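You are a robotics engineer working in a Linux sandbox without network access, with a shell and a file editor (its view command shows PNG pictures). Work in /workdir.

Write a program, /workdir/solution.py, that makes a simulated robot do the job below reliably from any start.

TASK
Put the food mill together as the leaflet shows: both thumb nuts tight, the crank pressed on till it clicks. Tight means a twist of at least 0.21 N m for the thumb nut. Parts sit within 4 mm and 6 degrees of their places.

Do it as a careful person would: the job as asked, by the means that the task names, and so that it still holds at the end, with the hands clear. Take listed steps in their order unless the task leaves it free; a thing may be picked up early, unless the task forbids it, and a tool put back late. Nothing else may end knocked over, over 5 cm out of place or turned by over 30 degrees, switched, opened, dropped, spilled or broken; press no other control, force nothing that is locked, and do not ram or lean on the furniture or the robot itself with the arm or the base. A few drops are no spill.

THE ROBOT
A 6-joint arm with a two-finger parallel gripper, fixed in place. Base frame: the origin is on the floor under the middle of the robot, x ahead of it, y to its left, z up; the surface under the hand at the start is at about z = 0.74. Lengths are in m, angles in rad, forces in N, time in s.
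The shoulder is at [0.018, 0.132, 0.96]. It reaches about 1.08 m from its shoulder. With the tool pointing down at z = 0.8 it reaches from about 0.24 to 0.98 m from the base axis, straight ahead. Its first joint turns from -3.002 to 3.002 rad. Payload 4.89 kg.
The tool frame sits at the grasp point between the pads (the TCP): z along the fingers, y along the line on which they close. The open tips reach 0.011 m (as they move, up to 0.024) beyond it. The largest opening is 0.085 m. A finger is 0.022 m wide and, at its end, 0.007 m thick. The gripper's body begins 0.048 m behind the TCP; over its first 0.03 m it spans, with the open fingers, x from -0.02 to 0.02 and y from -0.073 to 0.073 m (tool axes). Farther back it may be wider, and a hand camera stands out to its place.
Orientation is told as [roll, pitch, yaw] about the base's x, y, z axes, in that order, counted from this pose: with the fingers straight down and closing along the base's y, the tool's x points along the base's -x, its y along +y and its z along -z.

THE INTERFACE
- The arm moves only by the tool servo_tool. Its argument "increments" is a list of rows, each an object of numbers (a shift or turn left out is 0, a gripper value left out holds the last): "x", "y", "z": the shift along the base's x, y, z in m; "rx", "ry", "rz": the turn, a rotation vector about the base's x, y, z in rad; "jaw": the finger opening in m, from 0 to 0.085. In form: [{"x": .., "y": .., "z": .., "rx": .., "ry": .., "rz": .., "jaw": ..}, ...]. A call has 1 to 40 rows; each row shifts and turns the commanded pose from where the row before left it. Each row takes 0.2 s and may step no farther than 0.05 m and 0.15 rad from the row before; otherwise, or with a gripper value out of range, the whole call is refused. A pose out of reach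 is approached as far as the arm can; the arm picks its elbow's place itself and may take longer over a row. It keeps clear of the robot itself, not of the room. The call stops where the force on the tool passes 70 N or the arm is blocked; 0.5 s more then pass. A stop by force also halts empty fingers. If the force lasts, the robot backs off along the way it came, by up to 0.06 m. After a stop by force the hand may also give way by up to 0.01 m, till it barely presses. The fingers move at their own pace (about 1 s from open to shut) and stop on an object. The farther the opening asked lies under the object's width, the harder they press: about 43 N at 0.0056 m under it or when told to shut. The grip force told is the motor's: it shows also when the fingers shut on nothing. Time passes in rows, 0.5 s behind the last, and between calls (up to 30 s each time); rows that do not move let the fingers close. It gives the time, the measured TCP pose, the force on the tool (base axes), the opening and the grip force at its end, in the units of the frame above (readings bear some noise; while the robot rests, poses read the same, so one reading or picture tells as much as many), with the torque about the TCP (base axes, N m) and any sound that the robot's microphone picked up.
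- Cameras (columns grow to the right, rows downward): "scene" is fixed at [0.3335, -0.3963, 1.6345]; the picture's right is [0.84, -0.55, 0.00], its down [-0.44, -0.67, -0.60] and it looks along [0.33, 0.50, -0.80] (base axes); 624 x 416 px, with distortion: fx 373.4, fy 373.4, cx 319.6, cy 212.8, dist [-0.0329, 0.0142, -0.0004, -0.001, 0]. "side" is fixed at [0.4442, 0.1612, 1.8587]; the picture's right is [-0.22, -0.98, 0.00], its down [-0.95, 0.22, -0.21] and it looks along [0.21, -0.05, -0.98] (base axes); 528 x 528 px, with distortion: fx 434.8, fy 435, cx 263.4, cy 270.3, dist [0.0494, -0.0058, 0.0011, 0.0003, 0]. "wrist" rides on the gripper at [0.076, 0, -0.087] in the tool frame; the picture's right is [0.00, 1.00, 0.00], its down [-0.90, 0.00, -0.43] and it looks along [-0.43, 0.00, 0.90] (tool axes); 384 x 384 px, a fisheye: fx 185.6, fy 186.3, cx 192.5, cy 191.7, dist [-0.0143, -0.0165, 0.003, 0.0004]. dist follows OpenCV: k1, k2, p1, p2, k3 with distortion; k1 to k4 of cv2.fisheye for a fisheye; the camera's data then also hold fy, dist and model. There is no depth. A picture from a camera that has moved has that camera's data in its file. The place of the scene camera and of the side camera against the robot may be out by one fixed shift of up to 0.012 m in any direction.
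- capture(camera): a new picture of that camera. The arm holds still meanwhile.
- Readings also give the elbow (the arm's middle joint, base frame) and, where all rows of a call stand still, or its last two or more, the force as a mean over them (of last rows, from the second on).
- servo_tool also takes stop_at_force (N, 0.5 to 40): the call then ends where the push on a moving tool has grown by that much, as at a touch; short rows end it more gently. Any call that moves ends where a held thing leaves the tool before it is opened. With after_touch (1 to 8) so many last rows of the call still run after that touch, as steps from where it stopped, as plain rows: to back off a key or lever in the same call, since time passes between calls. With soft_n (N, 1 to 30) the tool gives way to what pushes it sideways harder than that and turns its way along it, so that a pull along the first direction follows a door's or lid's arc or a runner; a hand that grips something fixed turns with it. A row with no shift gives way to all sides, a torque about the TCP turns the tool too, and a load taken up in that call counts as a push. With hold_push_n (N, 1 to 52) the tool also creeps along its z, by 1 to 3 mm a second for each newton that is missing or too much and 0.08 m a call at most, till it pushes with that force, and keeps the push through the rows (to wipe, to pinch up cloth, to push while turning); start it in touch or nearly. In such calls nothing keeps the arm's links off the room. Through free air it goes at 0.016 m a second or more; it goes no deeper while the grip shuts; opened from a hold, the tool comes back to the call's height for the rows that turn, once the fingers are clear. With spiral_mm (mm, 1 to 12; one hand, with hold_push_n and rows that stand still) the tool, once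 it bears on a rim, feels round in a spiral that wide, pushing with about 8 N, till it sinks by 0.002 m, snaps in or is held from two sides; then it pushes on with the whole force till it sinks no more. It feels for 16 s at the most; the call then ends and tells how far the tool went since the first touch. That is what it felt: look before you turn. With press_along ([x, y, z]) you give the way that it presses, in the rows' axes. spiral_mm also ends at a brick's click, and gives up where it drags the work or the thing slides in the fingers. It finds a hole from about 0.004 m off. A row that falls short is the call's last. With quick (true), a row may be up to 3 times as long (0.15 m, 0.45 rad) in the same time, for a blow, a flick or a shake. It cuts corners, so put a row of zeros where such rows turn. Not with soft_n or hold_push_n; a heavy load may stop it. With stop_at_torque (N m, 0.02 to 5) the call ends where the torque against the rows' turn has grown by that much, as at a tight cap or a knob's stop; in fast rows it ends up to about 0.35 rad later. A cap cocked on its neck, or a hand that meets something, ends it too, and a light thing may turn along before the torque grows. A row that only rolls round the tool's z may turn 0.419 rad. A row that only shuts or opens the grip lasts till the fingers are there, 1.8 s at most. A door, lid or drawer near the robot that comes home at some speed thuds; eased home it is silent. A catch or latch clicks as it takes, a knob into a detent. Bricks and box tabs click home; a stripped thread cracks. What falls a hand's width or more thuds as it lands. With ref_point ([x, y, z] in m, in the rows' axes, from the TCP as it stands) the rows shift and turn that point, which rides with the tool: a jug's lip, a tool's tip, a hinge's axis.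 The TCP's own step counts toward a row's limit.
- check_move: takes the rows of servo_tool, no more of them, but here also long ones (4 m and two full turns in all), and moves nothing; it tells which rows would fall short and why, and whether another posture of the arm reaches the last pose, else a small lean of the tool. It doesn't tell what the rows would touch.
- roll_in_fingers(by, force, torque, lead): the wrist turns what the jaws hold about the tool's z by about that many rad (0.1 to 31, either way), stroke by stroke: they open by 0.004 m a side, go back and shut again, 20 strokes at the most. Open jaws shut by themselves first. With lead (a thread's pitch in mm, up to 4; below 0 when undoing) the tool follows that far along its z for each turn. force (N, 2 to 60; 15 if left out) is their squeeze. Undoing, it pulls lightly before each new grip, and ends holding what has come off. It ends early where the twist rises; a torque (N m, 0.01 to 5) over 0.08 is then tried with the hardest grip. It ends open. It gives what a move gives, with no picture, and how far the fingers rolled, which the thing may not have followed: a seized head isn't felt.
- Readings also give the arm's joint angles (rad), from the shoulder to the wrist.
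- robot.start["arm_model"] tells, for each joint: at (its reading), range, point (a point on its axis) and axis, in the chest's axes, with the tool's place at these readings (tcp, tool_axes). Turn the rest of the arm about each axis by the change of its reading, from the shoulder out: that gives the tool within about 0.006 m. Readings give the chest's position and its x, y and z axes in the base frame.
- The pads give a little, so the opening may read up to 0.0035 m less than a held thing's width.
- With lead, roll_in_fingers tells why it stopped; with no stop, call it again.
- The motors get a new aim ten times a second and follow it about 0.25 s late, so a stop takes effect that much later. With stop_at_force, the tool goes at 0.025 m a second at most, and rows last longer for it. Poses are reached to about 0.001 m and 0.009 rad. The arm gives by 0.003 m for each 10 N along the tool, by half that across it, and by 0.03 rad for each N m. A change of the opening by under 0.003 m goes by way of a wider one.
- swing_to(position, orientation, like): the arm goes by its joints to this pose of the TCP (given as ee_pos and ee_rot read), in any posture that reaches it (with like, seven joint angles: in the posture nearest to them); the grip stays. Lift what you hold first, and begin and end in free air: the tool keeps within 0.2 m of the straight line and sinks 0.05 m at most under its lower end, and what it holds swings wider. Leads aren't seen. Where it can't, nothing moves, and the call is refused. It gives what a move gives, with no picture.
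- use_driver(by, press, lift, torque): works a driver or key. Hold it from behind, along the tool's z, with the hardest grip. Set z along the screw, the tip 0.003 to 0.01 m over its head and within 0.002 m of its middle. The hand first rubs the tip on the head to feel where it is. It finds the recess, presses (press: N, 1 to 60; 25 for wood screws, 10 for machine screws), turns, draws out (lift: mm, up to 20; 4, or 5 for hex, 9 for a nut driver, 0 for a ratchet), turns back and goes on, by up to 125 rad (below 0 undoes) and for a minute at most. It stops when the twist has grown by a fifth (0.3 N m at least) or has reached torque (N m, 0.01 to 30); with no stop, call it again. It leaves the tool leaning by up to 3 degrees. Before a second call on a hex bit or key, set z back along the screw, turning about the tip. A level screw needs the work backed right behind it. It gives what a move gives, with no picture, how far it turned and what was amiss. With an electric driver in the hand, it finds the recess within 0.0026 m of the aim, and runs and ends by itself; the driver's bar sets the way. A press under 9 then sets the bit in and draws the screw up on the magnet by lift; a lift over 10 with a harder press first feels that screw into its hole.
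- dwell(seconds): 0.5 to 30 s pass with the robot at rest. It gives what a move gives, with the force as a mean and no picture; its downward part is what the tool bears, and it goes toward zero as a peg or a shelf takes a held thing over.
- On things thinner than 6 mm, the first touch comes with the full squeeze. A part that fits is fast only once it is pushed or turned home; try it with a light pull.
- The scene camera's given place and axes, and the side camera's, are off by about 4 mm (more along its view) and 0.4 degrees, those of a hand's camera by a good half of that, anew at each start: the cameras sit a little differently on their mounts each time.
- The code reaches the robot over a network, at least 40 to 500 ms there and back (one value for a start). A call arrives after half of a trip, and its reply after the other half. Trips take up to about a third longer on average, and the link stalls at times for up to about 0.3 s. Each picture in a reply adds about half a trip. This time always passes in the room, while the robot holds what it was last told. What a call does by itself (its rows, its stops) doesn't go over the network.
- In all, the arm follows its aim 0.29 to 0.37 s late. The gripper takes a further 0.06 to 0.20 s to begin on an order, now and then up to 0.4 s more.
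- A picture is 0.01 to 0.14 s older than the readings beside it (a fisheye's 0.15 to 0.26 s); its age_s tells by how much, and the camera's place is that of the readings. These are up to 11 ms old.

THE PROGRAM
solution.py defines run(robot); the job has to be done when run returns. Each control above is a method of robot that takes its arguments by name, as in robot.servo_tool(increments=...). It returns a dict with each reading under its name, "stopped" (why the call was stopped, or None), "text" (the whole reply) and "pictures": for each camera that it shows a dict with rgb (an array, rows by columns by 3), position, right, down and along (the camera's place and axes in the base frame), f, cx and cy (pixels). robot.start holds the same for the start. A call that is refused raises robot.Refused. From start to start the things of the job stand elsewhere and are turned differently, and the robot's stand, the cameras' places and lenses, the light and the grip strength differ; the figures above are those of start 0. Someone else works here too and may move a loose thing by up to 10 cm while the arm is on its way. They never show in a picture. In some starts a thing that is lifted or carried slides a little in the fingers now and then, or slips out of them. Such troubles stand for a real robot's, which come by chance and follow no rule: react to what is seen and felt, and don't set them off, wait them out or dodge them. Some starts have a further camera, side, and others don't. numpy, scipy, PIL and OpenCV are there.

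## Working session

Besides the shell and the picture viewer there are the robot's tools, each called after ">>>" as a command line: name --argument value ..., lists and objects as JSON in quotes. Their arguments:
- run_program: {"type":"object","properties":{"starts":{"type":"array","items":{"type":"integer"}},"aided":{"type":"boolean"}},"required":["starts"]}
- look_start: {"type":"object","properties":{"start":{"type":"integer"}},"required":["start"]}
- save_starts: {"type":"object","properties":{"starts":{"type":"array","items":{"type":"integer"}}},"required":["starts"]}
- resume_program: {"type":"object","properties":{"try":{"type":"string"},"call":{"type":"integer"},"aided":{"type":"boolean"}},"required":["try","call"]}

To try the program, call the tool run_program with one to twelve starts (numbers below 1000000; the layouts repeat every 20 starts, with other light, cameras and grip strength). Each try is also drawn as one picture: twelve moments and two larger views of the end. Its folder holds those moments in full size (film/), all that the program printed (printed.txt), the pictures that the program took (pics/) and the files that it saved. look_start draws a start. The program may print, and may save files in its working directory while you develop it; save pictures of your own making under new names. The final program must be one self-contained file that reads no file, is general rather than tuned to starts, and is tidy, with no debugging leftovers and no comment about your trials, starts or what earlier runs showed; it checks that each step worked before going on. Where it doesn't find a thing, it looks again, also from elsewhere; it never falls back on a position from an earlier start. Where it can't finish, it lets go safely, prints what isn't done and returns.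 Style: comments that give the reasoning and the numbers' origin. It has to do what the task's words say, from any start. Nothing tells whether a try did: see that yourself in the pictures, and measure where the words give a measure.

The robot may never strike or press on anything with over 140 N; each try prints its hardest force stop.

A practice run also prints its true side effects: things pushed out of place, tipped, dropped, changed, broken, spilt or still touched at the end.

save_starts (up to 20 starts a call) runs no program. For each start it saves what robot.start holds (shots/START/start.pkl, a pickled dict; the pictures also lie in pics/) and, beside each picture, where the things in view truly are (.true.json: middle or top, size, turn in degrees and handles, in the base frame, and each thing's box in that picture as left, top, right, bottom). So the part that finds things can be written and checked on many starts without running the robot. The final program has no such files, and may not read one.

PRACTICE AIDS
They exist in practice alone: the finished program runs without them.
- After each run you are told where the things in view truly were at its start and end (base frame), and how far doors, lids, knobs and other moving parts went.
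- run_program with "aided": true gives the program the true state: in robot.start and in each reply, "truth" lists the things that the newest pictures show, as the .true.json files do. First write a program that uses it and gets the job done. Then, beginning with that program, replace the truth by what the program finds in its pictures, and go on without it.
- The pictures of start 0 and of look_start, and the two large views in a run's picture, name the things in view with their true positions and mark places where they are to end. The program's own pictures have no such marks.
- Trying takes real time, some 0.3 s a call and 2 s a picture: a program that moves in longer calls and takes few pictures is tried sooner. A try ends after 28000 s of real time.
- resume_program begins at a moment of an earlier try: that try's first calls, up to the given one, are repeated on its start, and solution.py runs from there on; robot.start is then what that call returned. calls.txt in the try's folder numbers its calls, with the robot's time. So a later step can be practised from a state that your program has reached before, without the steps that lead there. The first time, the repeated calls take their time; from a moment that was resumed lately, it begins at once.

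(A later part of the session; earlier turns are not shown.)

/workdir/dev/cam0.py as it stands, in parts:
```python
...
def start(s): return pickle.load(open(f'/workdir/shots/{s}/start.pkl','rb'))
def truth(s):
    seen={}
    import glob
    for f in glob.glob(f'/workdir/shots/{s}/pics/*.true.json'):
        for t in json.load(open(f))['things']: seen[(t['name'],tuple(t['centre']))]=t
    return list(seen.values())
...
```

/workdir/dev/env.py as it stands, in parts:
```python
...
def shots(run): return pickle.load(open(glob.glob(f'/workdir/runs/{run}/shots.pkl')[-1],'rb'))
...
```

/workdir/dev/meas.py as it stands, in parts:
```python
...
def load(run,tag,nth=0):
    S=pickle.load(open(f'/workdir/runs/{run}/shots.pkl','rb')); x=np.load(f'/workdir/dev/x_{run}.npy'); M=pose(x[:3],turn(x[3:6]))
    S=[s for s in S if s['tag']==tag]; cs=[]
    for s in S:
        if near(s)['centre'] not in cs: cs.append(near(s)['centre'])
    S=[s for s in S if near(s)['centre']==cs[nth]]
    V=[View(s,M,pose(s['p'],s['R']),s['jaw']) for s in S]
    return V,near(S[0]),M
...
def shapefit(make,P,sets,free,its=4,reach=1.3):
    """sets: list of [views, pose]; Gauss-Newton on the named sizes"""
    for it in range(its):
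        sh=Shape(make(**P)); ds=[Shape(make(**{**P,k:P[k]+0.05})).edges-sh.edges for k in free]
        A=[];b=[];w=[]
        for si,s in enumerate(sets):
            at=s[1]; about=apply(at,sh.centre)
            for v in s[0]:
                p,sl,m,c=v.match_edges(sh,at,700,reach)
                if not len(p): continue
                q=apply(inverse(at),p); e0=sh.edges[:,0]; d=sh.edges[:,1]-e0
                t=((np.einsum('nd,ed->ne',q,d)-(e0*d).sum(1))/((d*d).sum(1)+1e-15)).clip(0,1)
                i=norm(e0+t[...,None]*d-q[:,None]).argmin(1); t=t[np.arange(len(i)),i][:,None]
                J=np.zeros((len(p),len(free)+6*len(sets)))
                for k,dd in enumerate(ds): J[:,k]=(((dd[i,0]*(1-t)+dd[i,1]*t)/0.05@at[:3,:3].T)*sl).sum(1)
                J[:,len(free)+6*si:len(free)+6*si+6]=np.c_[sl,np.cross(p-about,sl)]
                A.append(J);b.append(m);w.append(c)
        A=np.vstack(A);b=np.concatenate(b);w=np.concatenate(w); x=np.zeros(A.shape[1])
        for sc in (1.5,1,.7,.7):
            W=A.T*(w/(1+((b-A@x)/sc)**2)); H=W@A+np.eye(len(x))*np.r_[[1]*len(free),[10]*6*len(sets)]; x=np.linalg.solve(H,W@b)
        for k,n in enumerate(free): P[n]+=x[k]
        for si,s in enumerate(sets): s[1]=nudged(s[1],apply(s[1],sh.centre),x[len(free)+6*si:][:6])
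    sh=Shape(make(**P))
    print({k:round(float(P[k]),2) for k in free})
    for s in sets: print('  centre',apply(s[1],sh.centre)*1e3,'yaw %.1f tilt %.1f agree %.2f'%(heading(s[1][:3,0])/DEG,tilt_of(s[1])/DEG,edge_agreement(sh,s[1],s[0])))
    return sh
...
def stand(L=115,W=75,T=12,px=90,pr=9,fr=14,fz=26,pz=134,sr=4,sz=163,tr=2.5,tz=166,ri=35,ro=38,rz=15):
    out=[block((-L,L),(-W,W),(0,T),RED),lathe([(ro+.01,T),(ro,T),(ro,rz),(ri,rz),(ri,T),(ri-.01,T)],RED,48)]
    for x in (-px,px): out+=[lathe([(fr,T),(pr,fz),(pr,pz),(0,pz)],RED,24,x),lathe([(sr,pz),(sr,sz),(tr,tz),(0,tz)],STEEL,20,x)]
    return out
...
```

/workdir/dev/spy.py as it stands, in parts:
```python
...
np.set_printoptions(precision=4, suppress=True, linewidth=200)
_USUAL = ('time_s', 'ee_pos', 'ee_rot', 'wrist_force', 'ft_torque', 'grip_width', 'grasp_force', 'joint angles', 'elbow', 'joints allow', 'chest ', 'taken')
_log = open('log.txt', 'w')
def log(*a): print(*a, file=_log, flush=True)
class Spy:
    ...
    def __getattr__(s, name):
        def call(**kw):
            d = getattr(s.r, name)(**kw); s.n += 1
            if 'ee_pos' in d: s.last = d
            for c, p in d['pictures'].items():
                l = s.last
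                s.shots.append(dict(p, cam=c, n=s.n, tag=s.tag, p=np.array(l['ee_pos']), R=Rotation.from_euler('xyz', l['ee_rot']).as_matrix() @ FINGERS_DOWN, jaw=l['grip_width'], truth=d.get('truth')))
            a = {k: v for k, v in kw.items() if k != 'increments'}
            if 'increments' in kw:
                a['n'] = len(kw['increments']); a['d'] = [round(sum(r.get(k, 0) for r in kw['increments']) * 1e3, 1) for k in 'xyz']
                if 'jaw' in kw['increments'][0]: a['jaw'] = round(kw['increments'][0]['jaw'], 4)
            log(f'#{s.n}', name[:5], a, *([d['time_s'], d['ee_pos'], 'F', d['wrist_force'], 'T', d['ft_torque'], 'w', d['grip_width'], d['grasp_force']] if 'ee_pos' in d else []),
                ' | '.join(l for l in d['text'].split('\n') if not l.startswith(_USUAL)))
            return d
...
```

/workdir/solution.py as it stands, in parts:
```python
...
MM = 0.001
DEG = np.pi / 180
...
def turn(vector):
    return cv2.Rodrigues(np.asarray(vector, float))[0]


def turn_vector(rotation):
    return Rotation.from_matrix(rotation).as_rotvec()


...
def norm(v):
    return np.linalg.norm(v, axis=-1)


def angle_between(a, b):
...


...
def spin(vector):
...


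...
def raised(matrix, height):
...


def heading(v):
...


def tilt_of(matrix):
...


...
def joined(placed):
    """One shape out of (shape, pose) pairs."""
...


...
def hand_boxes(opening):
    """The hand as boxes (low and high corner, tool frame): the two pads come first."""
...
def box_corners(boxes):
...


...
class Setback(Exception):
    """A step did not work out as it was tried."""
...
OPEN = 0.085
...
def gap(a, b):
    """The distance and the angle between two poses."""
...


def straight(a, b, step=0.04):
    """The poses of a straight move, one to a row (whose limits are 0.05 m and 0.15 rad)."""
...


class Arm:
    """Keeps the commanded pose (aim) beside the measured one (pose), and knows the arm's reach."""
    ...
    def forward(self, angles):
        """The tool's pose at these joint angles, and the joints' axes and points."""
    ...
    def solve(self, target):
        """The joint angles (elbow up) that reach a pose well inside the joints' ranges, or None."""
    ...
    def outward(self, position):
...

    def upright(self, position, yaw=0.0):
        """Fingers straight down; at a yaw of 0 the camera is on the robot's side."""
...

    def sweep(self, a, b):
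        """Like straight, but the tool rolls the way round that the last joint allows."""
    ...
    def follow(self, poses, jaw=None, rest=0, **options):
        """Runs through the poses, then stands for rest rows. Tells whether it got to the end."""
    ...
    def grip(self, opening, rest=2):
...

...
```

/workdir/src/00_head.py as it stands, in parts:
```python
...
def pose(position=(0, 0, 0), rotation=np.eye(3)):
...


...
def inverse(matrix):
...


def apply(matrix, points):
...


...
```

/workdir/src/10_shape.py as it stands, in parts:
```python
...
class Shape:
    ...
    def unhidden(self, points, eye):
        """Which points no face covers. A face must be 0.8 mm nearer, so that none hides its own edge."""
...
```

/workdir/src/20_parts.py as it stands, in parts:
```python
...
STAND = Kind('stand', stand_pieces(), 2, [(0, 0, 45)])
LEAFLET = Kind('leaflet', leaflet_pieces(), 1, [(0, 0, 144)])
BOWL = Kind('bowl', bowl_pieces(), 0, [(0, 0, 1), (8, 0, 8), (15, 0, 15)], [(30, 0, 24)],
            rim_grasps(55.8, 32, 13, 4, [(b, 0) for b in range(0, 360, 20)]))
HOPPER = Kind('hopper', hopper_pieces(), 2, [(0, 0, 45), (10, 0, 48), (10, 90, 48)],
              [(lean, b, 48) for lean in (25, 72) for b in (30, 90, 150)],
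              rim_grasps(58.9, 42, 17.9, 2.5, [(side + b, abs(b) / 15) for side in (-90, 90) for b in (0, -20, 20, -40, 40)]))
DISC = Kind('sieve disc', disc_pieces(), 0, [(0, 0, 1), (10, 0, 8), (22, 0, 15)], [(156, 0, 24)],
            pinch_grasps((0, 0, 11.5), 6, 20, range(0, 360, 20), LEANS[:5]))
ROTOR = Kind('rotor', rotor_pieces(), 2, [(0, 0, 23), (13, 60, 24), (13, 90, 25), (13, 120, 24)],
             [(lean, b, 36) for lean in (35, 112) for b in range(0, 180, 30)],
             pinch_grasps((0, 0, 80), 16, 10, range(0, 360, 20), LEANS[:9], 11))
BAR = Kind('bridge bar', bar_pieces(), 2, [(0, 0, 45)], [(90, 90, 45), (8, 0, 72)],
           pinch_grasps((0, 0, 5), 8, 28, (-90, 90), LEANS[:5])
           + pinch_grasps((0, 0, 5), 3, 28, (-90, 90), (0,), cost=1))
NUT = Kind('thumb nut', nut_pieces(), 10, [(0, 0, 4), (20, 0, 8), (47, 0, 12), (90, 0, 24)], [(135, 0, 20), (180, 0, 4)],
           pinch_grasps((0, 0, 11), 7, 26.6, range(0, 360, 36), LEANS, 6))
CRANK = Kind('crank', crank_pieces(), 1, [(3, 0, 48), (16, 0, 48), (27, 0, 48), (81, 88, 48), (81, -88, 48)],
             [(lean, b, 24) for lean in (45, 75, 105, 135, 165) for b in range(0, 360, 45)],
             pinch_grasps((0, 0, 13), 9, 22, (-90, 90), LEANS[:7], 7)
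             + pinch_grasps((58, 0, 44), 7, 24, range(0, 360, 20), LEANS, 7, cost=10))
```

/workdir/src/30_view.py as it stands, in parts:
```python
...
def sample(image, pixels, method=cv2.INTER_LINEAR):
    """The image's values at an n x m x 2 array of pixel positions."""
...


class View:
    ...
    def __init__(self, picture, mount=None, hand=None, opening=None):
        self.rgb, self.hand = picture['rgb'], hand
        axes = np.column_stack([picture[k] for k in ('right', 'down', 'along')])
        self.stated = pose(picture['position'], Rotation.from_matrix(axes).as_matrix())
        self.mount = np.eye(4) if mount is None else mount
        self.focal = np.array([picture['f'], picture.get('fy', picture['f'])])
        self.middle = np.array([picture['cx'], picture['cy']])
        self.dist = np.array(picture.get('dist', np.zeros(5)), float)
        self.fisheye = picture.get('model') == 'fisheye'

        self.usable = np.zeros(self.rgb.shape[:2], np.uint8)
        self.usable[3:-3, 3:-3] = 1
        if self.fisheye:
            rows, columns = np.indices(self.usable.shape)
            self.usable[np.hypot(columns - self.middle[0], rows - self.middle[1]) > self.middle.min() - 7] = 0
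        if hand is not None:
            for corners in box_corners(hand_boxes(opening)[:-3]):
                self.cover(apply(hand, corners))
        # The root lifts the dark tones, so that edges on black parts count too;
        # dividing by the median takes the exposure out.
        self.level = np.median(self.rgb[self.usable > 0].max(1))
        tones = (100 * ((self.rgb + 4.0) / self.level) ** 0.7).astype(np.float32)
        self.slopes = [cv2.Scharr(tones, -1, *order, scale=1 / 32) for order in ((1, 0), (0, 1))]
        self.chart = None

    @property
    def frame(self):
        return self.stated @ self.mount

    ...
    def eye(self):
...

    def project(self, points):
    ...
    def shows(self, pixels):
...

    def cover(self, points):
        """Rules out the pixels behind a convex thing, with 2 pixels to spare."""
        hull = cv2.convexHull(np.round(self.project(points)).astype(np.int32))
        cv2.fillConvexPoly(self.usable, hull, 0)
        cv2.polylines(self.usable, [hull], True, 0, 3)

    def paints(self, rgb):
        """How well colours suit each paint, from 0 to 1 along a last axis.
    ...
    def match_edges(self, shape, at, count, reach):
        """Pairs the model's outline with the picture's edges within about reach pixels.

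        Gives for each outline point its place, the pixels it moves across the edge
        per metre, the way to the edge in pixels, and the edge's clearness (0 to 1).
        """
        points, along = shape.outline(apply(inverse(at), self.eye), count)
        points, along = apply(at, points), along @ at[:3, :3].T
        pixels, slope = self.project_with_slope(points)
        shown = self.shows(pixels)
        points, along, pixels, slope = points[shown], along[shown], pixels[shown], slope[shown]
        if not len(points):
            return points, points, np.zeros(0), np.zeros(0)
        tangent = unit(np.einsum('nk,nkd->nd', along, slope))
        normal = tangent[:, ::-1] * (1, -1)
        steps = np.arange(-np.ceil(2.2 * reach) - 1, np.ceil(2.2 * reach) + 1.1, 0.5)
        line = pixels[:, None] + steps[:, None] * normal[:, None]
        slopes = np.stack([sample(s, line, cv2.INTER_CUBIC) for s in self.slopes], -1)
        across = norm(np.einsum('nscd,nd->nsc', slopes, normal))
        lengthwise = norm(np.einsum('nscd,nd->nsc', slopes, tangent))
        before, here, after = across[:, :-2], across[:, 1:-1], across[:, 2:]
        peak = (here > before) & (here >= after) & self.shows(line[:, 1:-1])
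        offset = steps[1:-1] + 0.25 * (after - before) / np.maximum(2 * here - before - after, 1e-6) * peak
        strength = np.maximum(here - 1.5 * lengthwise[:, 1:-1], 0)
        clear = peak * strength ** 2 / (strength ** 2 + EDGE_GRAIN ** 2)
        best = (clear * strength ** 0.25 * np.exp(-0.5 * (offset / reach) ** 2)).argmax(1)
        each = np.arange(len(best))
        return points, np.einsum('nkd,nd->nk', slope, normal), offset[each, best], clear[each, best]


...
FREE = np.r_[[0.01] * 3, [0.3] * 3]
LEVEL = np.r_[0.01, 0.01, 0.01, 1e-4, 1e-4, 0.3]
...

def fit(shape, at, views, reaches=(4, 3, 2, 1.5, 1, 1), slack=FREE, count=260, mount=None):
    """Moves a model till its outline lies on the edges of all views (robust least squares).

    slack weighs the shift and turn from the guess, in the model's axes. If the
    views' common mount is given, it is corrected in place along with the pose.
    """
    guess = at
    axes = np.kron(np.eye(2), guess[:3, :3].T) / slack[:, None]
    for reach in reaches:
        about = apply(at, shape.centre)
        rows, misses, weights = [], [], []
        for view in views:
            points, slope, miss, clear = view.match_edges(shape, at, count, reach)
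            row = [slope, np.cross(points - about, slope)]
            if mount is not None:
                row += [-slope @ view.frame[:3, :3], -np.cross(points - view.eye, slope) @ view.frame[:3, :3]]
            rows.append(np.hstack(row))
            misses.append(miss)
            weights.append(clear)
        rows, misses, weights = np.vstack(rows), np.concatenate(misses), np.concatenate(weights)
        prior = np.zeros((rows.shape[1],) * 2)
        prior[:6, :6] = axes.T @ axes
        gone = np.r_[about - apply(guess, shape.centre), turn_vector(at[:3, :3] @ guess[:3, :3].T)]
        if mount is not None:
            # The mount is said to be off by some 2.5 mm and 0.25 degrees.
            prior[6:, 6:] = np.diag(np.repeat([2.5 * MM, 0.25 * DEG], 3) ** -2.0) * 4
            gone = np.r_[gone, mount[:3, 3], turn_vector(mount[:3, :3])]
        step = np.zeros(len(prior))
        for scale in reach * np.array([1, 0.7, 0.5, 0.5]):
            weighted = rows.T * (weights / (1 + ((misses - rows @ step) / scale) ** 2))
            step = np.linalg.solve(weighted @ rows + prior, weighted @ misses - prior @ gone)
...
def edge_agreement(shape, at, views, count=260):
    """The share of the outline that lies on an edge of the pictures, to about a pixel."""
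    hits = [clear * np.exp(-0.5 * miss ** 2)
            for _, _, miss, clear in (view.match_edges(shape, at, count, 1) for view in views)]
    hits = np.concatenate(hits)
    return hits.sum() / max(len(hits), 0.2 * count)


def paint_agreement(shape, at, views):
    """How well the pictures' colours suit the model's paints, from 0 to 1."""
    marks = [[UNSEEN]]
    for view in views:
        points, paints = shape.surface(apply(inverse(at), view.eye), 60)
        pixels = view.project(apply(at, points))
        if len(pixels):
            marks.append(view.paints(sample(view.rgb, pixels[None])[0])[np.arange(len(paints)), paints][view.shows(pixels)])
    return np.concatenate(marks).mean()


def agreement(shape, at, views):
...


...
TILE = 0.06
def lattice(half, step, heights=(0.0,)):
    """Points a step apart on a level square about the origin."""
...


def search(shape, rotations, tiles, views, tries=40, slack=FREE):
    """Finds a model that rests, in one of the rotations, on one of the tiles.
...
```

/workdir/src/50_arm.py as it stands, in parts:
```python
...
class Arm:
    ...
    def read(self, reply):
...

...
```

View /workdir/start0/pics/000_scene.png

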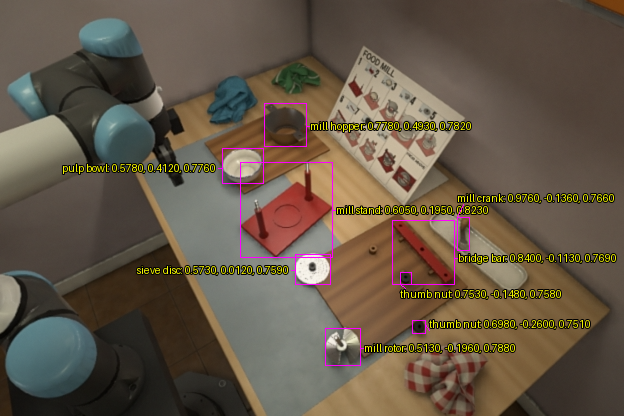

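```bash
cd /workdir/dev; cat cam0.py; python3 -c "
from env import *
import json
for t in truth(0): print(t)
"
```

```text
import numpy as np, cv2, pickle, json
np.set_printoptions(precision=4, suppress=True, linewidth=200)
class Cam:
    def __init__(s, pic):
        s.pic=pic; s.rgb=pic['rgb']; s.c=np.array(pic['position'],float)
        R=np.array([pic['right'],pic['down'],pic['along']],float); u,_,v=np.linalg.svd(R); s.R=u@v
        s.f=np.array([pic['f'],pic.get('fy',pic['f'])]); s.o=np.array([pic['cx'],pic['cy']]); s.k=np.array(pic.get('dist',[0]*5),float); s.fish=pic.get('model')=='fisheye'
        s.K=np.array([[s.f[0],0,s.o[0]],[0,s.f[1],s.o[1]],[0,0,1]])
    def proj(s,P):
        q=(np.asarray(P,float)-s.c)@s.R.T; x,y,z=q[...,0],q[...,1],q[...,2]; k=s.k
        if s.fish:
            r=np.hypot(x,y)+1e-12; t=np.arctan2(r,z); t2=t*t
            g=t*(1+t2*(k[0]+t2*(k[1]+t2*(k[2]+t2*k[3]))))/r
            u,v=x*g,y*g
        else:
            x=x/z;y=y/z;r2=x*x+y*y;g=1+r2*(k[0]+r2*(k[1]+r2*k[4]))
            u=x*g+2*k[2]*x*y+k[3]*(r2+2*x*x); v=y*g+k[2]*(r2+2*y*y)+2*k[3]*x*y
        return np.stack([u,v],-1)*s.f+s.o
    def ray(s,uv):
        uv=np.asarray(uv,float); sh=uv.shape[:-1]; uv=uv.reshape(-1,2); k=s.k
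        if s.fish:
            m=(uv-s.o)/s.f; d=np.hypot(*m.T)+1e-12; t=d.copy()
            for _ in range(12):
                t2=t*t; t=d/(1+t2*(k[0]+t2*(k[1]+t2*(k[2]+t2*k[3]))))
            q=np.c_[m*(np.sin(t)/d)[:,None],np.cos(t)]
        else:
            m=cv2.undistortPoints(uv[:,None],s.K,k)[:,0]; q=np.c_[m,np.ones(len(m))]; q/=np.linalg.norm(q,axis=1)[:,None]
        return (q@s.R).reshape(*sh,3)
    def hit(s,uv,z):
        r=s.ray(uv); return s.c+r*((z-s.c[2])/r[...,2])[...,None]
def start(s): return pickle.load(open(f'/workdir/shots/{s}/start.pkl','rb'))
def truth(s):
    seen={}
    import glob
    for f in glob.glob(f'/workdir/shots/{s}/pics/*.true.json'):
        for t in json.load(open(f))['things']: seen[(t['name'],tuple(t['centre']))]=t
    return list(seen.values())
def grid(ims,n,scale=1):
    ims=[cv2.resize(i,None,fx=scale,fy=scale,interpolation=cv2.INTER_CUBIC) for i in ims]
    h=max(i.shape[0] for i in ims); w=max(i.shape[1] for i in ims)
    out=np.zeros((h*((len(ims)+n-1)//n),w*n,3),np.uint8)
    for k,i in enumerate(ims): out[k//n*h:k//n*h+i.shape[0],k%n*w:k%n*w+i.shape[1]]=i
    return out
def put(name,rgb): cv2.imwrite(f'/workdir/v/{name}.png',np.ascontiguousarray(rgb[...,::-1]))
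def zoom(cam,P,half,n=300):
    """virtual pinhole view centred on P, world z up, +-half metres"""
    z=np.asarray(P,float)-cam.c; D=np.linalg.norm(z); z/=D
    x=np.cross(z,[0,0,1.]); x/=np.linalg.norm(x); y=np.cross(z,x)
    g=(np.arange(n)-(n-1)/2)/n*2*half
    W=np.asarray(P)+g[None,:,None]*x+g[:,None,None]*y
    uv=cam.proj(W).astype(np.float32)
    im=cv2.remap(cam.rgb,uv[...,0],uv[...,1],cv2.INTER_CUBIC)
    return Cam(dict(rgb=im,position=cam.c,right=x,down=y,along=z,f=D*n/2/half,cx=(n-1)/2,cy=(n-1)/2))
def gam(im,g=0.6): return (255*(im/255.)**g).astype(np.uint8)
def near(s):
    L=[t for t in s['truth'] if t['name']==s['tag']]
    return min(L,key=lambda t:np.linalg.norm(np.array(t['centre'])-s['p']))
{'name': 'mill stand', 'centre': [0.605, 0.195, 0.823], 'size': [0.23, 0.15, 0.166], 'yaw': 13.0, 'tilt': 0, 'foot_top_z': [0.74, 0.906], 'box': [240, 162, 332, 257]}
{'name': 'pulp bowl', 'centre': [0.578, 0.412, 0.776], 'size': [0.124, 0.124, 0.053], 'yaw': 54.0, 'tilt': 0, 'foot_top_z': [0.75, 0.803], 'box': [222, 148, 263, 183]}
{'name': 'mill hopper', 'centre': [0.778, 0.493, 0.782], 'size': [0.21, 0.135, 0.065], 'yaw': -88.0, 'tilt': 0, 'foot_top_z': [0.75, 0.815], 'box': [264, 103, 306, 146]}
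{'name': 'sieve disc', 'centre': [0.573, 0.012, 0.759], 'size': [0.089, 0.089, 0.018], 'yaw': -16.0, 'tilt': 0, 'foot_top_z': [0.75, 0.768], 'box': [295, 254, 330, 284]}
{'name': 'mill rotor', 'centre': [0.513, -0.196, 0.788], 'size': [0.082, 0.081, 0.099], 'yaw': -105.0, 'tilt': 13, 'foot_top_z': [0.731, 0.846], 'box': [325, 328, 360, 365]}
{'name': 'bridge bar', 'centre': [0.84, -0.113, 0.769], 'size': [0.21, 0.028, 0.01], 'yaw': -91.0, 'tilt': 0, 'foot_top_z': [0.764, 0.774], 'box': [392, 220, 454, 284]}
{'name': 'thumb nut', 'centre': [0.698, -0.26, 0.751], 'size': [0.028, 0.028, 0.017], 'yaw': 34.0, 'tilt': 16, 'foot_top_z': [0.737, 0.764], 'box': [412, 320, 425, 333]}
{'name': 'thumb nut', 'centre': [0.753, -0.148, 0.758], 'size': [0.028, 0.028, 0.017], 'yaw': -143.0, 'tilt': 0, 'foot_top_z': [0.75, 0.767], 'box': [400, 272, 411, 284]}
{'name': 'mill crank', 'centre': [0.976, -0.136, 0.766], 'size': [0.081, 0.024, 0.056], 'yaw': 42.0, 'tilt': 16, 'foot_top_z': [0.728, 0.804], 'box': [457, 217, 469, 250]}
```

```bash
cd /workdir/dev; python3 -c "
from env import *
from cam0 import start
np.set_printoptions(precision=3)
s=start(0); m=s['arm_model']
for k in m: print(k,np.array(m[k]).tolist())
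"; grep -v '^#.*captu' ../runs/008_start30/log.txt | head -5 | cut -c1-400; cat ../runs/008_start30/calls.txt | head -5
```

```text
at [0.30665, -0.28065, 0.0, 2.02964, 1.74882, 1.5708, 0.30665]
range [[-2.96706, 2.96706], [-1.65806, 1.95477], [0.0, 0.0], [0.03491, 2.86234], [-1.15192, 4.76475], [-2.96706, 2.96706], [-3.05433, 3.05433]]
point [[0.06, 0.0, 0.0], [0.0183, 0.1316, 0.0], [0.0183, 0.1316, 0.0], [-0.0544, -0.0289, 0.4084], [0.3134, 0.0876, 0.3389], [0.2751, 0.2087, 0.3389], [0.3704, 0.2389, 0.2389]]
axis [[0.0, 0.0, 1.0], [-0.3019, 0.9533, 0.0], [0.0, 0.0, 0.0], [-0.3019, 0.9533, 0.0], [0.3019, -0.9533, 0.0], [-0.9533, -0.3019, 0.0], [0.0, 0.0, -1.0]]
slides [False, False, False, False, False, False, False]
tcp [0.3704, 0.2389, 0.0969]
tool_axes [[-1.0, 0.0, 0.0], [0.0, 1.0, 0.0], [0.0, 0.0, -1.0]]
#1 servo {'n': 1, 'd': [0.0, 0.0, 3.7]} 0.9 [0.4329, -0.1698, 1.0007] F [0.3, -1.0, -0.2] T [-0.04, 0.0, -0.02] w 0.085 0.1 
#2 servo {'n': 18, 'd': [-63.8, 612.5, 0.0]} 5.2 [0.3692, 0.4458, 1.0027] F [1.0, 1.1, 0.1] T [0.01, -0.04, 0.0] w 0.085 0.1 mean force: [-0.22, 1.08, 0.08]
#6 servo {'n': 9, 'd': [167.5, -188.3, 0.0]} 8.1 [0.5342, 0.2536, 0.9991] F [-0.4, 0.7, -0.1] T [-0.01, 0.01, -0.04] w 0.085 0.0 mean force: [0.3, -0.76, -0.12]
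#8 servo {'n': 9, 'd': [63.8, -244.0, 0.0]} 10.8 [0.5995, 0.0109, 1.0002] F [-0.4, 0.3, 0.5] T [-0.03, 0.0, 0.02] w 0.085 0.0 mean force: [0.22, -0.79, 0.25]
#10 servo {'n': 9, 'd': [-53.9, -246.3, 0.0]} 13.5 [0.5447, -0.2363, 1.001] F [0.5, 1.1, 0.2] T [0.03, -0.01, 0.01] w 0.085 0.1 mean force: [-0.32, -0.83, -0.28]
1 0.9 s servo_tool
2 5.2 s servo_tool
3 5.3 s capture
4 5.4 s capture
5 5.6 s capture
```

```bash
cd /workdir/src; python3 - <<'E'
import re
s=open('30_view.py').read()
s=s.replace("""        self.chart = None

    @property
    def frame""","""        self.chart = None
        self.screens = []

    @property
    def frame""")
s=s.replace("""    def cover(self, points):""","""    def unscreened(self, shape, points):
        \"\"\"Which points of a shape are not behind any other of the (shape, pose) pairs in screens.\"\"\"
        shown = np.ones(len(points), bool)
        for other, at in self.screens:
            if other is not shape:
                shown &= other.unhidden(apply(inverse(at), points), apply(inverse(at), self.eye))
        return shown

    def cover(self, points):""")
s=s.replace("""        shown = self.shows(pixels)
        points, along, pixels, slope""","""        shown = self.shows(pixels) & self.unscreened(shape, points)
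        points, along, pixels, slope""")
s=s.replace("""        pixels = view.project(apply(at, points))
        if len(pixels):
            marks.append(view.paints(sample(view.rgb, pixels[None])[0])[np.arange(len(paints)), paints][view.shows(pixels)])
""","""        points = apply(at, points)
        pixels = view.project(points)
        if len(pixels):
            suits = view.paints(sample(view.rgb, pixels[None])[0])[np.arange(len(paints)), paints]
            marks.append(suits[view.shows(pixels) & view.unscreened(shape, points)])
""")
s=s.replace("""def fit(shape, at, views, reaches=(4, 3, 2, 1.5, 1, 1), slack=FREE, count=260, mount=None):""","""def fit(shape, at, views, reaches=(4, 3, 2, 1.5, 1, 1), slack=FREE, count=260, pivot=None, mount=None):""")
s=s.replace("""    slack weighs the shift and turn from the guess, in the model's axes. If the
    views' common mount is given, it is corrected in place along with the pose.
    \"\"\"
    guess = at
    axes = np.kron(np.eye(2), guess[:3, :3].T) / slack[:, None]
    for reach in reaches:
        about = apply(at, shape.centre)
""","""    slack weighs the shift and turn from the guess, in the frame pivot (else at the
    model's centre, in its axes). If the views' common mount is given, it is
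    corrected in place along with the pose.
    \"\"\"
    guess = at
    pivot = guess @ pose(shape.centre) if pivot is None else pivot
    axes = np.kron(np.eye(2), pivot[:3, :3].T) / slack[:, None]
    for reach in reaches:
        about = apply(at @ inverse(guess), pivot[:3, 3])
""")
s=s.replace("gone = np.r_[about - apply(guess, shape.centre),","gone = np.r_[about - pivot[:3, 3],")
open('30_view.py','w').write(s)
E
cd ../dev; export OMP_NUM_THREADS=1 OPENBLAS_NUM_THREADS=1; (timeout 500 python3 t1.py leaflet "range(10)" > o1 &  timeout 500 python3 t1.py leaflet "range(10,20)" > o2; wait); cat o1 o2; python3 -c "
import pickle
G=pickle.load(open('gt.pkl','rb'))
for k in range(20): print(k,[g[3]['centre'] for g in G[k] if g[0]=='bar'],end=' ')"
```

```text
0 [(np.float64(0.72), [0.914, 0.245, 0.739], 0)]
1 [(np.float64(0.74), [0.922, -0.007, 0.74], 0)]
2 [(np.float64(0.77), [0.925, -0.11, 0.742], 0)]
3 [(np.float64(0.62), [0.816, 0.144, 0.742], 0)]
4 [(np.float64(0.74), [0.873, -0.057, 0.742], 0)]
5 [(np.float64(0.68), [0.922, 0.047, 0.745], 0)]
6 [(np.float64(0.68), [0.824, 0.144, 0.734], 0)]
7 [(np.float64(0.73), [0.824, 0.143, 0.743], 0)]
8 [(np.float64(0.79), [0.923, -0.006, 0.741], 0)]
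9 [(np.float64(0.72), [0.922, 0.147, 0.74], 0)]
10 [(np.float64(0.68), [0.826, -0.005, 0.737], 0)]
11 [(np.float64(0.71), [0.526, 0.733, 0.745], -90)]
12 [(np.float64(0.65), [0.819, 0.125, 0.739], 1)]
13 [(np.float64(0.63), [0.872, 0.037, 0.744], 0)]
14 [(np.float64(0.75), [0.875, 0.192, 0.744], 0)]
15 [(np.float64(0.7), [1.026, -0.313, 0.741], 180)]
16 [(np.float64(0.63), [0.823, 0.142, 0.747], 0)]
17 [(np.float64(0.71), [0.515, 0.718, 0.746], 45)]
18 [(np.float64(0.69), [0.827, 0.043, 0.74], 0)]
19 [(np.float64(0.72), [0.819, 0.17, 0.743], 0)]
0 [[0.84, -0.113, 0.769]] 1 [[0.85, -0.31, 0.769]] 2 [[0.85, -0.41, 0.769]] 3 [[0.749, -0.16, 0.769]] 4 [[0.8, -0.36, 0.769]] 5 [[0.85, -0.26, 0.769]] 6 [[0.75, -0.16, 0.769]] 7 [[0.75, -0.16, 0.769]] 8 [[0.846, -0.305, 0.769]] 9 [[0.85, -0.16, 0.769]] 10 [[0.746, -0.32, 0.769]] 11 [[0.8, -0.26, 0.769]] 12 [[0.725, -0.223, 0.769]] 13 [[0.8, -0.26, 0.769]] 14 [[0.8, -0.11, 0.769]] 15 [[0.75, -0.21, 0.769]] 16 [[0.75, -0.16, 0.769]] 17 [[0.668, 0.449, 0.769]] 18 [[0.75, -0.26, 0.769]] 19 [[0.736, -0.137, 0.769]] 
```

```bash
cd /workdir/src; sed -i 's/return hits.sum() \/ max(len(hits), 0.2 \* count)/return hits.sum() \/ max(len(hits), 0.2 * count * len(views))/' 30_view.py
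cat > 60_bench.py <<'E'

# --------------------------------------------------------------- the table

# Heights over the table: boards, pegs and rests stay under the first, every part under the second.
CLUTTER, TRAVEL = 0.035, 0.17
HEADROOM = 0.022
# A true match agrees by 0.6 or more, the best chance match by under 0.5.
LIKELY, SURE = 0.42, 0.55


class Thing:
    def __init__(self, kind):
        self.kind, self.name, self.shape, self.at = kind, kind.name, kind.shape, None

    @property
    def centre(self):
        return apply(self.at, self.shape.centre)

    @property
    def skin(self):
        return apply(self.at, self.shape.skin)


class Bench:
    """Knows where things are, looks for them, and moves the hand about among them."""

    def __init__(self, robot):
        self.arm = Arm(robot)
        self.level = 0.74
        self.leaflet, self.stand = Thing(LEAFLET), Thing(STAND)
        self.parts = [Thing(kind) for kind in (BOWL, HOPPER, DISC, ROTOR, BAR, NUT, NUT, CRANK)]
        self.mill = [self.stand]
        self.held = self.hold = None
        # The scene camera is aimed at the work, so it tells in which direction the table lies.
        scene = robot.start['pictures']['scene']
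        eye, along = np.array(scene['position']), np.array(scene['along'])
        self.ahead = turn(Z * heading(eye + along * (self.level - eye[2]) / along[2] - self.arm.base))

    def placed(self, but=()):
        return [thing for thing in [self.leaflet, self.stand] + self.parts
                if thing.at is not None and thing is not self.held and thing not in but]

    def obstacles(self, but=()):
        return np.vstack([np.zeros((0, 3))] + [thing.skin for thing in self.placed(but)])

    def clearance(self, hand, opening, points):
        """The least gap between the hand and the points or the table; below 0 if the arm can't be there."""
        angles = self.arm.solve(hand)
        if angles is None:
            return -1.0
        # The wrist's three housings, as balls of 65 mm.
        wrist = np.vstack([self.arm.forward(angles)[2][3:5], apply(hand, Z * -0.242)])
        gaps = [wrist[:, 2].min() - self.level - CLUTTER - 0.065, norm(points - wrist[:, None]).min(initial=1) - 0.065]
        boxes, local = hand_boxes(opening), apply(inverse(hand), points)
        local = local[norm(local + Z * 0.13) < 0.2]
        gaps.append(np.maximum(boxes[:, :1] - local, local - boxes[:, 1:]).max(-1).min(initial=1))
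        return min(*gaps, apply(hand, box_corners(boxes))[..., 2].min() - self.level)

    def rises(self, hands, floor):
        """How far each pose must rise for the hand and its load to pass over everything."""
        def cells(points):
            return tuple(np.round(points[:, :2] / 0.01 + 150).astype(int).clip(0, 299).T)

        points = self.obstacles()
        tops = np.full((300, 300), self.level + floor)
        np.maximum.at(tops, cells(points), points[:, 2])
        # Widened by 4 cm, so that nothing passes between the corners of the hand's boxes.
        tops = ndimage.maximum_filter(tops, 9) + HEADROOM
        body = box_corners(hand_boxes(self.arm.opening)).reshape(-1, 3)
        if self.held:
            body = np.vstack([body, apply(self.hold, self.held.shape.skin[::5])])
        return np.array([max(0, (tops[cells(p)] - p[:, 2]).max()) for p in (apply(hand, body) for hand in hands)])

    def travel(self, target, jaw=None, rest=2):
        """Goes up as far as the way calls for, across, and down to the target."""
        arm = self.arm
        path = [arm.aim] + arm.sweep(arm.aim, target)
        far = norm(target[:2, 3] - arm.aim[:2, 3]) > 0.22
        tops = np.array([hand[2, 3] for hand in path]) + self.rises(path, TRAVEL if far else CLUTTER)
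        path = [arm.aim] + [raised(hand, tops.max() - hand[2, 3]) for hand in path] + [target]
        rows = [hand for a, b in zip(path, path[1:]) if sum(gap(a, b)) > 1e-5 for hand in straight(a, b, 0.045)]
        if not arm.follow(rows, jaw=jaw, rest=rest):
            raise Setback('the arm stopped on its way')

    def look(self):
        """A picture of the hand camera that knows what the hand holds."""
        view = self.arm.look()
        if self.held:
            view.screens = [(self.held.shape, self.arm.pose @ self.hold)]
        return view

    def survey(self, stagger=0.0):
        """Pictures of the whole table from two arcs, 0.26 m over it: that clears the leaflet's top."""
        views = []
        spots = [(0.54, a) for a in (54, 27, 0, -27, -54)] + [(0.78, a) for a in (-44, -22, 0, 22, 44)]
        for radius, bearing in spots:
            place = self.arm.base + self.ahead @ turn(Z * (bearing + stagger) * DEG) @ (radius, 0, self.level + 0.26)
            self.travel(self.arm.upright(place), jaw=OPEN)
            views.append(self.look())
        return views

    def tiles(self, height=0.006):
        """Places all over the table, at a height between its top and that of the boards."""
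        tiles = lattice(1.2, TILE, (self.level + height,))
        radius, bearing = norm(tiles[:, :2]), heading(tiles.T)
        return tiles[(radius > 0.3) & (radius < 1.02) & (abs(bearing) < 64 * DEG)] @ self.ahead.T + self.arm.base

    def leads(self, thing, rotations, tiles, views, tries=40):
        """Separate (agreement, pose) matches for a thing, the best first, where no other thing is."""
        others = cKDTree(self.obstacles(but=[thing]))
        for view in views:
            view.screens = []
        found = []
        for score, at in search(thing.shape, rotations, tiles, views, tries, LEVEL if thing.kind in (STAND, LEAFLET) else FREE):
            skin, centre = apply(at, thing.shape.skin), apply(at, thing.shape.centre)
            overlap = np.mean(others.query(skin, distance_upper_bound=4 * MM)[0] < 4 * MM)
            if overlap < 0.25 and all(norm(centre - apply(other, thing.shape.centre)) > 0.02 for _, other in found):
                found.append((score, at))
        return found

    def take_stock(self):
        """Surveys the table and notes the likely place of everything."""
        views = self.views = self.survey()
        facing = LEAFLET.usual[LEAFLET.usual[:, :, 0] @ self.ahead[:, 0] > np.cos(50 * DEG)]
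        score, at = self.leads(self.leaflet, facing, self.tiles(0.0), views, 10)[0]
        print('leaflet', score, at[:3, 3])
        if score > LIKELY:
            self.leaflet.at = at
            for view in views:
                view.cover(apply(at, LEAFLET.shape.corners))
        for thing in [self.stand] + self.parts:
            score, at = self.leads(thing, thing.kind.usual, self.tiles(), views)[0]
            print(thing.name, score, at[:3, 3])
            thing.at = at if score > LIKELY else None

    def views_round(self, centre, radius):
        """Three close pictures of a place from different sides.

        The camera is 76 mm from the TCP; the fingers hide nothing that lies right under it.
        """
        side = 0.06 + 0.3 * radius
        offsets = [(-0.075, side, 0), (-0.075 + side, 0, 0), (-0.075, -side, 0)]
        options = []
        for yaw in np.arange(-135, 136, 45) * DEG:
            over = self.arm.upright(centre + Z * (0.07 + 0.5 * radius), yaw)
            wanted = [over @ pose(offset) for offset in offsets]
            hands = [self.within_reach(hand) for hand in wanted]
            cost = sum(gap(a, b)[0] for a, b in zip(wanted, hands)) + 0.01 * abs(yaw)
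            options.append((cost, hands))
        hands = min(options, key=lambda option: option[0])[1]
        views = []
        for hand in hands[::1 if gap(self.arm.aim, hands[0])[0] < gap(self.arm.aim, hands[2])[0] else -1]:
            self.travel(hand, jaw=None if self.held else OPEN)
            views.append(self.look())
        return views

    def within_reach(self, hand):
        """The pose, lifted over what is there and drawn in (or out) till the arm reaches it."""
        way = self.arm.outward(hand[:3, 3]) * np.sign(0.6 - norm(hand[:2, 3] - self.arm.base[:2]))
        for shift in np.arange(0, 0.4, 0.02):
            tried = pose(way * shift) @ hand
            tried = raised(tried, self.rises([tried], CLUTTER)[0])
            if self.arm.solve(tried) is not None:
                break
        return tried

    def calibrate(self):
        """Finds how the hand camera sits on its mount, from pictures of the stand all round."""
        views = []
        for yaw, lean in ((0, 0), (75, 20), (150, -15), (-150, 15), (-75, -20), (0, 25), (0, -25)):
            hand = self.arm.upright(self.stand.centre, yaw * DEG) @ spin(Y * lean * DEG) @ pose((-0.03, 0, -0.13))
            self.travel(self.within_reach(hand))
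            views.append(self.look())
        self.find_near(self.stand, views)
        self.stand.at = fit(STAND.shape, self.stand.at, views, (3, 2, 1.5, 1, 1, 1), LEVEL, 500, mount=self.arm.mount)
        self.level = self.stand.at[2, 3]
        print('mount', self.arm.mount[:3, 3], turn_vector(self.arm.mount[:3, :3]), 'stand', self.stand.at[:3, 3], agreement(STAND.shape, self.stand.at, views))

    def screened(self, views, thing, centre):
        for view in views:
            view.screens = [(other.shape, other.at) for other in self.placed(but=[thing])
                            if norm(other.centre - centre) < other.shape.radius + 0.12]
        return views

    def find_near(self, thing, views):
        """Looks for a thing within 12 cm of its last place, in any attitude. Tells whether it is sure."""
        centre = thing.centre
        for half, tries in ((TILE, 12), (3 * TILE, 30)):
            tiles = lattice(half, TILE) + (*centre[:2], self.level + 0.006)
            leads = self.leads(thing, thing.kind.anyhow, tiles, views, tries)
            leads = [(agreement(thing.shape, at, self.screened(views, thing, apply(at, thing.shape.centre))), at) for _, at in leads]
            print('  near', thing.name, [(round(s, 2), at[:3, 3].round(4).tolist(), round(tilt_of(at) / DEG)) for s, at in leads[:2]])
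            for score, at in leads:
                if score > SURE:
                    thing.at = at
                    return True
        return False

    def locate(self, thing):
        """Measures a thing's pose from close by, and gives the pictures."""
        for _ in range(8):
            if thing.at is None:
                raise Setback(f'the {thing.name} is not to be seen')
            centre = thing.centre
            views = self.views_round(centre, thing.shape.radius)
            if not self.find_near(thing, views):
                thing.at = None
            elif norm(thing.centre - centre) < 0.03:
                return views
E
python3 - <<'E'
s=open('/workdir/src/30_view.py').read()
s=s.replace("""        cv2.polylines(self.usable, [hull], True, 0, 3)
""","""        cv2.polylines(self.usable, [hull], True, 0, 3)
        self.chart = None
""")
open('/workdir/src/30_view.py','w').write(s)
E
cat > /workdir/dev/e7.py <<'E'

def yaws(kind):
    return np.arange(0, 360, 180 if kind in (HOPPER, BAR, CRANK) else 20) * DEG

def plan(b, thing, seat):
    around = b.obstacles(); others = b.obstacles(but=[thing]); best = []
    for g in thing.kind.grasps:
        hand = thing.at @ g.hand
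        if angle_between(hand[:3, 2], -Z) > 65 * DEG or g.cost >= 10: continue
        c = min(b.clearance(hand @ pose(Z * -back), g.opening, around) for back in (0, 0.03, 0.06))
        if c < 1 * MM: continue
        best.append((g.cost + 0.01 / (c + 0.002) + 0.3 * abs(b.arm.solve(hand)[5]) + angle_between(hand[:3, 2], -Z), g, c))
    out = []
    for cost, g, c in sorted(best, key=lambda o: o[0])[:8]:
        for yaw in yaws(thing.kind):
            hand = seat @ spin(Z * yaw) @ g.hand
            c2 = min(b.clearance(raised(hand, up), g.opening, others) for up in (0, 0.04, 0.1))
            if c2 > 1 * MM: out.append((cost + 0.03 / (c2 + 0.002) + 0.3 * abs(b.arm.solve(hand)[5]), g, yaw, c, c2))
    o = min(out, key=lambda o: o[0]); print('plan', len(best), len(out), o[0], o[2:], o[1].cost)
    return o[1], o[2]

HOLD = np.r_[3 * MM, 0.3 * MM, 0.3 * MM, 0.03, 0.1, 0.03]
def regard(b, view, g):
    at = b.arm.pose @ b.hold
    at = fit(b.held.shape, at, [view], (3, 2, 1.5, 1, 1), HOLD, 400, pivot=b.arm.pose @ pose(Z * 0.015))
    new = inverse(b.arm.pose) @ at
    print('  hold', 1e3 * (apply(new, g.tips) - apply(b.hold, g.tips)).round(4), (turn_vector(new[:3, :3] @ b.hold[:3, :3].T) / DEG).round(1), 'agree %.2f' % agreement(b.held.shape, at, [view]))
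    b.hold = new
    SPY.shots[-1]['fits'] = [(b.held.name, at)]; SPY.shots[-1]['mount'] = b.arm.mount.copy()

def pick(b, thing, seat):
    arm = b.arm
    views = b.locate(thing)
    g, yaw = plan(b, thing, seat)
    b.travel(thing.at @ g.hand @ pose(Z * -0.06), jaw=g.opening)
    views.append(b.look()); b.screened(views, thing, thing.centre)
    thing.at = fit(thing.shape, thing.at, views, (2, 1.5, 1, 1))
    print('  hover', thing.at[:3, 3], tilt_of(thing.at) / DEG, agreement(thing.shape, thing.at, views[-1:]))
    for s in SPY.shots[-4:]: s['fits'] = [(thing.name, thing.at)]; s['mount'] = arm.mount.copy()
    arm.move(thing.at @ g.hand, rest=2, stop_at_force=6)
    arm.grip(max(g.width - 0.007, 0), rest=3)
    b.held, b.hold = thing, inverse(arm.pose) @ thing.at
    b.hold[1, 3] -= apply(b.hold, g.tips)[1]
    arm.move(raised(arm.aim, 0.05), 0.015, rest=3)
    regard(b, b.look(), g)
    return g, yaw

def refit_mill(b, views):
    shape = joined([(t.shape, inverse(b.stand.at) @ t.at) for t in b.mill])
    at = fit(shape, b.stand.at, views, (2, 1.5, 1, 1), np.r_[0.01, 0.01, 1e-5, 1e-5, 1e-5, 0.3], 900)
    move = at @ inverse(b.stand.at)
    print('  mill', 1e3 * (at[:3, 3] - b.stand.at[:3, 3]), heading(move[:3, 0]) / DEG, 'agree %.2f' % agreement(shape, at, views))
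    SPY.shots[-1].setdefault('fits', []).extend((t.name, move @ t.at) for t in b.mill)
    return move

def put(b, thing, seat, entry, g, yaw):
    arm = b.arm
    seat = seat @ spin(Z * yaw)
    b.travel(raised(seat, entry + 0.03) @ inverse(b.hold), rest=3)
    v = b.look(); regard(b, v, g); refit_mill(b, [v])
    arm.move(raised(seat, entry + 0.004) @ inverse(b.hold), 0.008, rest=3, stop_at_force=4)
    v = b.look(); regard(b, v, g); refit_mill(b, [v])
    arm.move(raised(seat, entry + 0.003) @ inverse(b.hold), rest=2)
    print('  err', 1e3 * (inverse(seat) @ arm.pose @ b.hold)[:3, 3])
    arm.move(raised(seat, -0.006) @ inverse(b.hold), 0.001, stop_at_force=4)
    arm.follow([], rest=4)
    print('  down', 1e3 * (inverse(seat) @ arm.pose @ b.hold)[:3, 3])
    v = b.look(); regard(b, v, g)
    return (inverse(seat) @ arm.pose @ b.hold)[2, 3]

def release(b, g):
    arm = b.arm; thing = b.held
    thing.at = arm.pose @ b.hold; b.held = None
    arm.grip(g.opening); arm.move(arm.aim @ pose(Z * -0.04), 0.01, rest=2)
    views = [b.look()] + b.views_round(thing.centre, thing.shape.radius)
    move = refit_mill(b, views)
    b.screened(views, thing, thing.centre)
    thing.at = fit(thing.shape, thing.at, views)
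    rel = inverse(b.stand.at) @ thing.at
    print('  placed', thing.name, 1e3 * rel[:3, 3], tilt_of(rel) / DEG, heading(rel[:3, 0]) / DEG, 'agree %.2f' % agreement(thing.shape, thing.at, views))
    for s in SPY.shots[-4:]: s['fits'] = [(thing.name, thing.at)]; s['mount'] = arm.mount.copy()
    b.mill.append(thing)

def run(robot):
    b = Bench(robot); arm = b.arm
    b.take_stock(); b.calibrate()
    for thing, z, entry in zip(b.parts, (11, 66, 69.8, 73.8, 130.6), (5, 37, 8, 14, 42)):
        robot.tag = thing.name
        seat = b.stand.at @ pose(Z * z * MM)
        g, yaw = pick(b, thing, seat)
        h = put(b, thing, seat, entry * MM, g, yaw)
        if h > 0.005:
            arm.follow([], rest=5, hold_push_n=8, spiral_mm=4)
            print('  spiral', 1e3 * (inverse(seat) @ arm.pose @ b.hold)[:3, 3]); arm.aim = arm.pose
        release(b, g)
    _pk.dump(dict(n=SPY.n, mount=arm.mount, things=[t.at for t in [b.leaflet, b.stand] + b.parts], aim=arm.aim), open('state.pkl', 'wb'))
E
cd /workdir/dev; python3 - <<'E'
s=open('spy.py').read()
s=s.replace("def log(*a): print(*a, file=_log, flush=True)","import builtins as _b\ndef log(*a): _b.print(*a, file=_log, flush=True)\nprint = log")
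s=s.replace("linewidth=200)","linewidth=200, legacy='1.25')")
s=s.replace("'taken')","'taken', 'mean force')")
s=s.replace("'F', d['wrist_force'],","'F', d['wrist_force'], d.get('mean force', ''),")
open('spy.py','w').write(s)
E
cat ../src/*.py e7.py spy.py > ../solution.py
```

```text
(no output)
```

>>> run_program --starts '[1]' --aided true

```text
start 1: the program crashed; ended at 214 s after 100 calls; force stops 0; side effects: none; picture: runs/009_start1/film.png
truly, at the start (base frame, m): mill stand middle [0.705, -0.005, 0.823], turned -90.0 degrees; pulp bowl middle [0.588, 0.315, 0.776], turned 74.0 degrees; mill hopper middle [0.795, 0.245, 0.782], turned 103.0 degrees; sieve disc middle [0.609, -0.223, 0.759], turned -12.0 degrees; mill rotor middle [0.745, -0.235, 0.804], turned 180.0 degrees; bridge bar middle [0.85, -0.31, 0.769], turned -90.0 degrees; thumb nut middle [0.751, -0.153, 0.748], turned -51.0 degrees; thumb nut middle [0.586, -0.324, 0.758], turned 115.0 degrees; mill crank middle [0.857, -0.08, 0.762], turned -105.0 degrees; mill parts board middle [0.725, -0.31, 0.754], turned -90.0 degrees
truly, at the end (base frame, m): mill stand middle [0.705, -0.005, 0.823], turned -90.0 degrees; pulp bowl middle [0.705, -0.006, 0.78], turned -13.0 degrees; mill hopper middle [0.708, -0.009, 0.862], turned 94.0 degrees; sieve disc middle [0.609, -0.223, 0.759], turned -12.0 degrees; mill rotor middle [0.745, -0.235, 0.804], turned 180.0 degrees; bridge bar middle [0.85, -0.31, 0.769], turned -90.0 degrees; thumb nut middle [0.751, -0.153, 0.748], turned -51.0 degrees; thumb nut middle [0.586, -0.324, 0.758], turned 115.0 degrees; mill crank middle [0.857, -0.08, 0.762], turned -105.0 degrees; mill parts board middle [0.725, -0.31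, 0.754], turned -90.0 degrees; checked tea towel middle [0.68, -0.578, 0.766], its own corners [[0.692, -0.51, 0.741], [0.584, -0.544, 0.741], [0.619, -0.638, 0.741], [0.705, -0.53, 0.778]], 21% lying open
Traceback (most recent call last):
  File "solution.py", line 1142, in run
    try: _run(SPY)
         ~~~~^^^^^
  File "solution.py", line 1105, in run
    g, yaw = pick(b, thing, seat)
             ~~~~^^^^^^^^^^^^^^^^
  File "solution.py", line 1049, in pick
    g, yaw = plan(b, thing, seat)
             ~~~~^^^^^^^^^^^^^^^^
  File "solution.py", line 1034, in plan
    o = min(out, key=lambda o: o[0]); print('plan', len(best), len(out), o[0], o[2:], o[1].cost)
ValueError: min() iterable argument is empty
```

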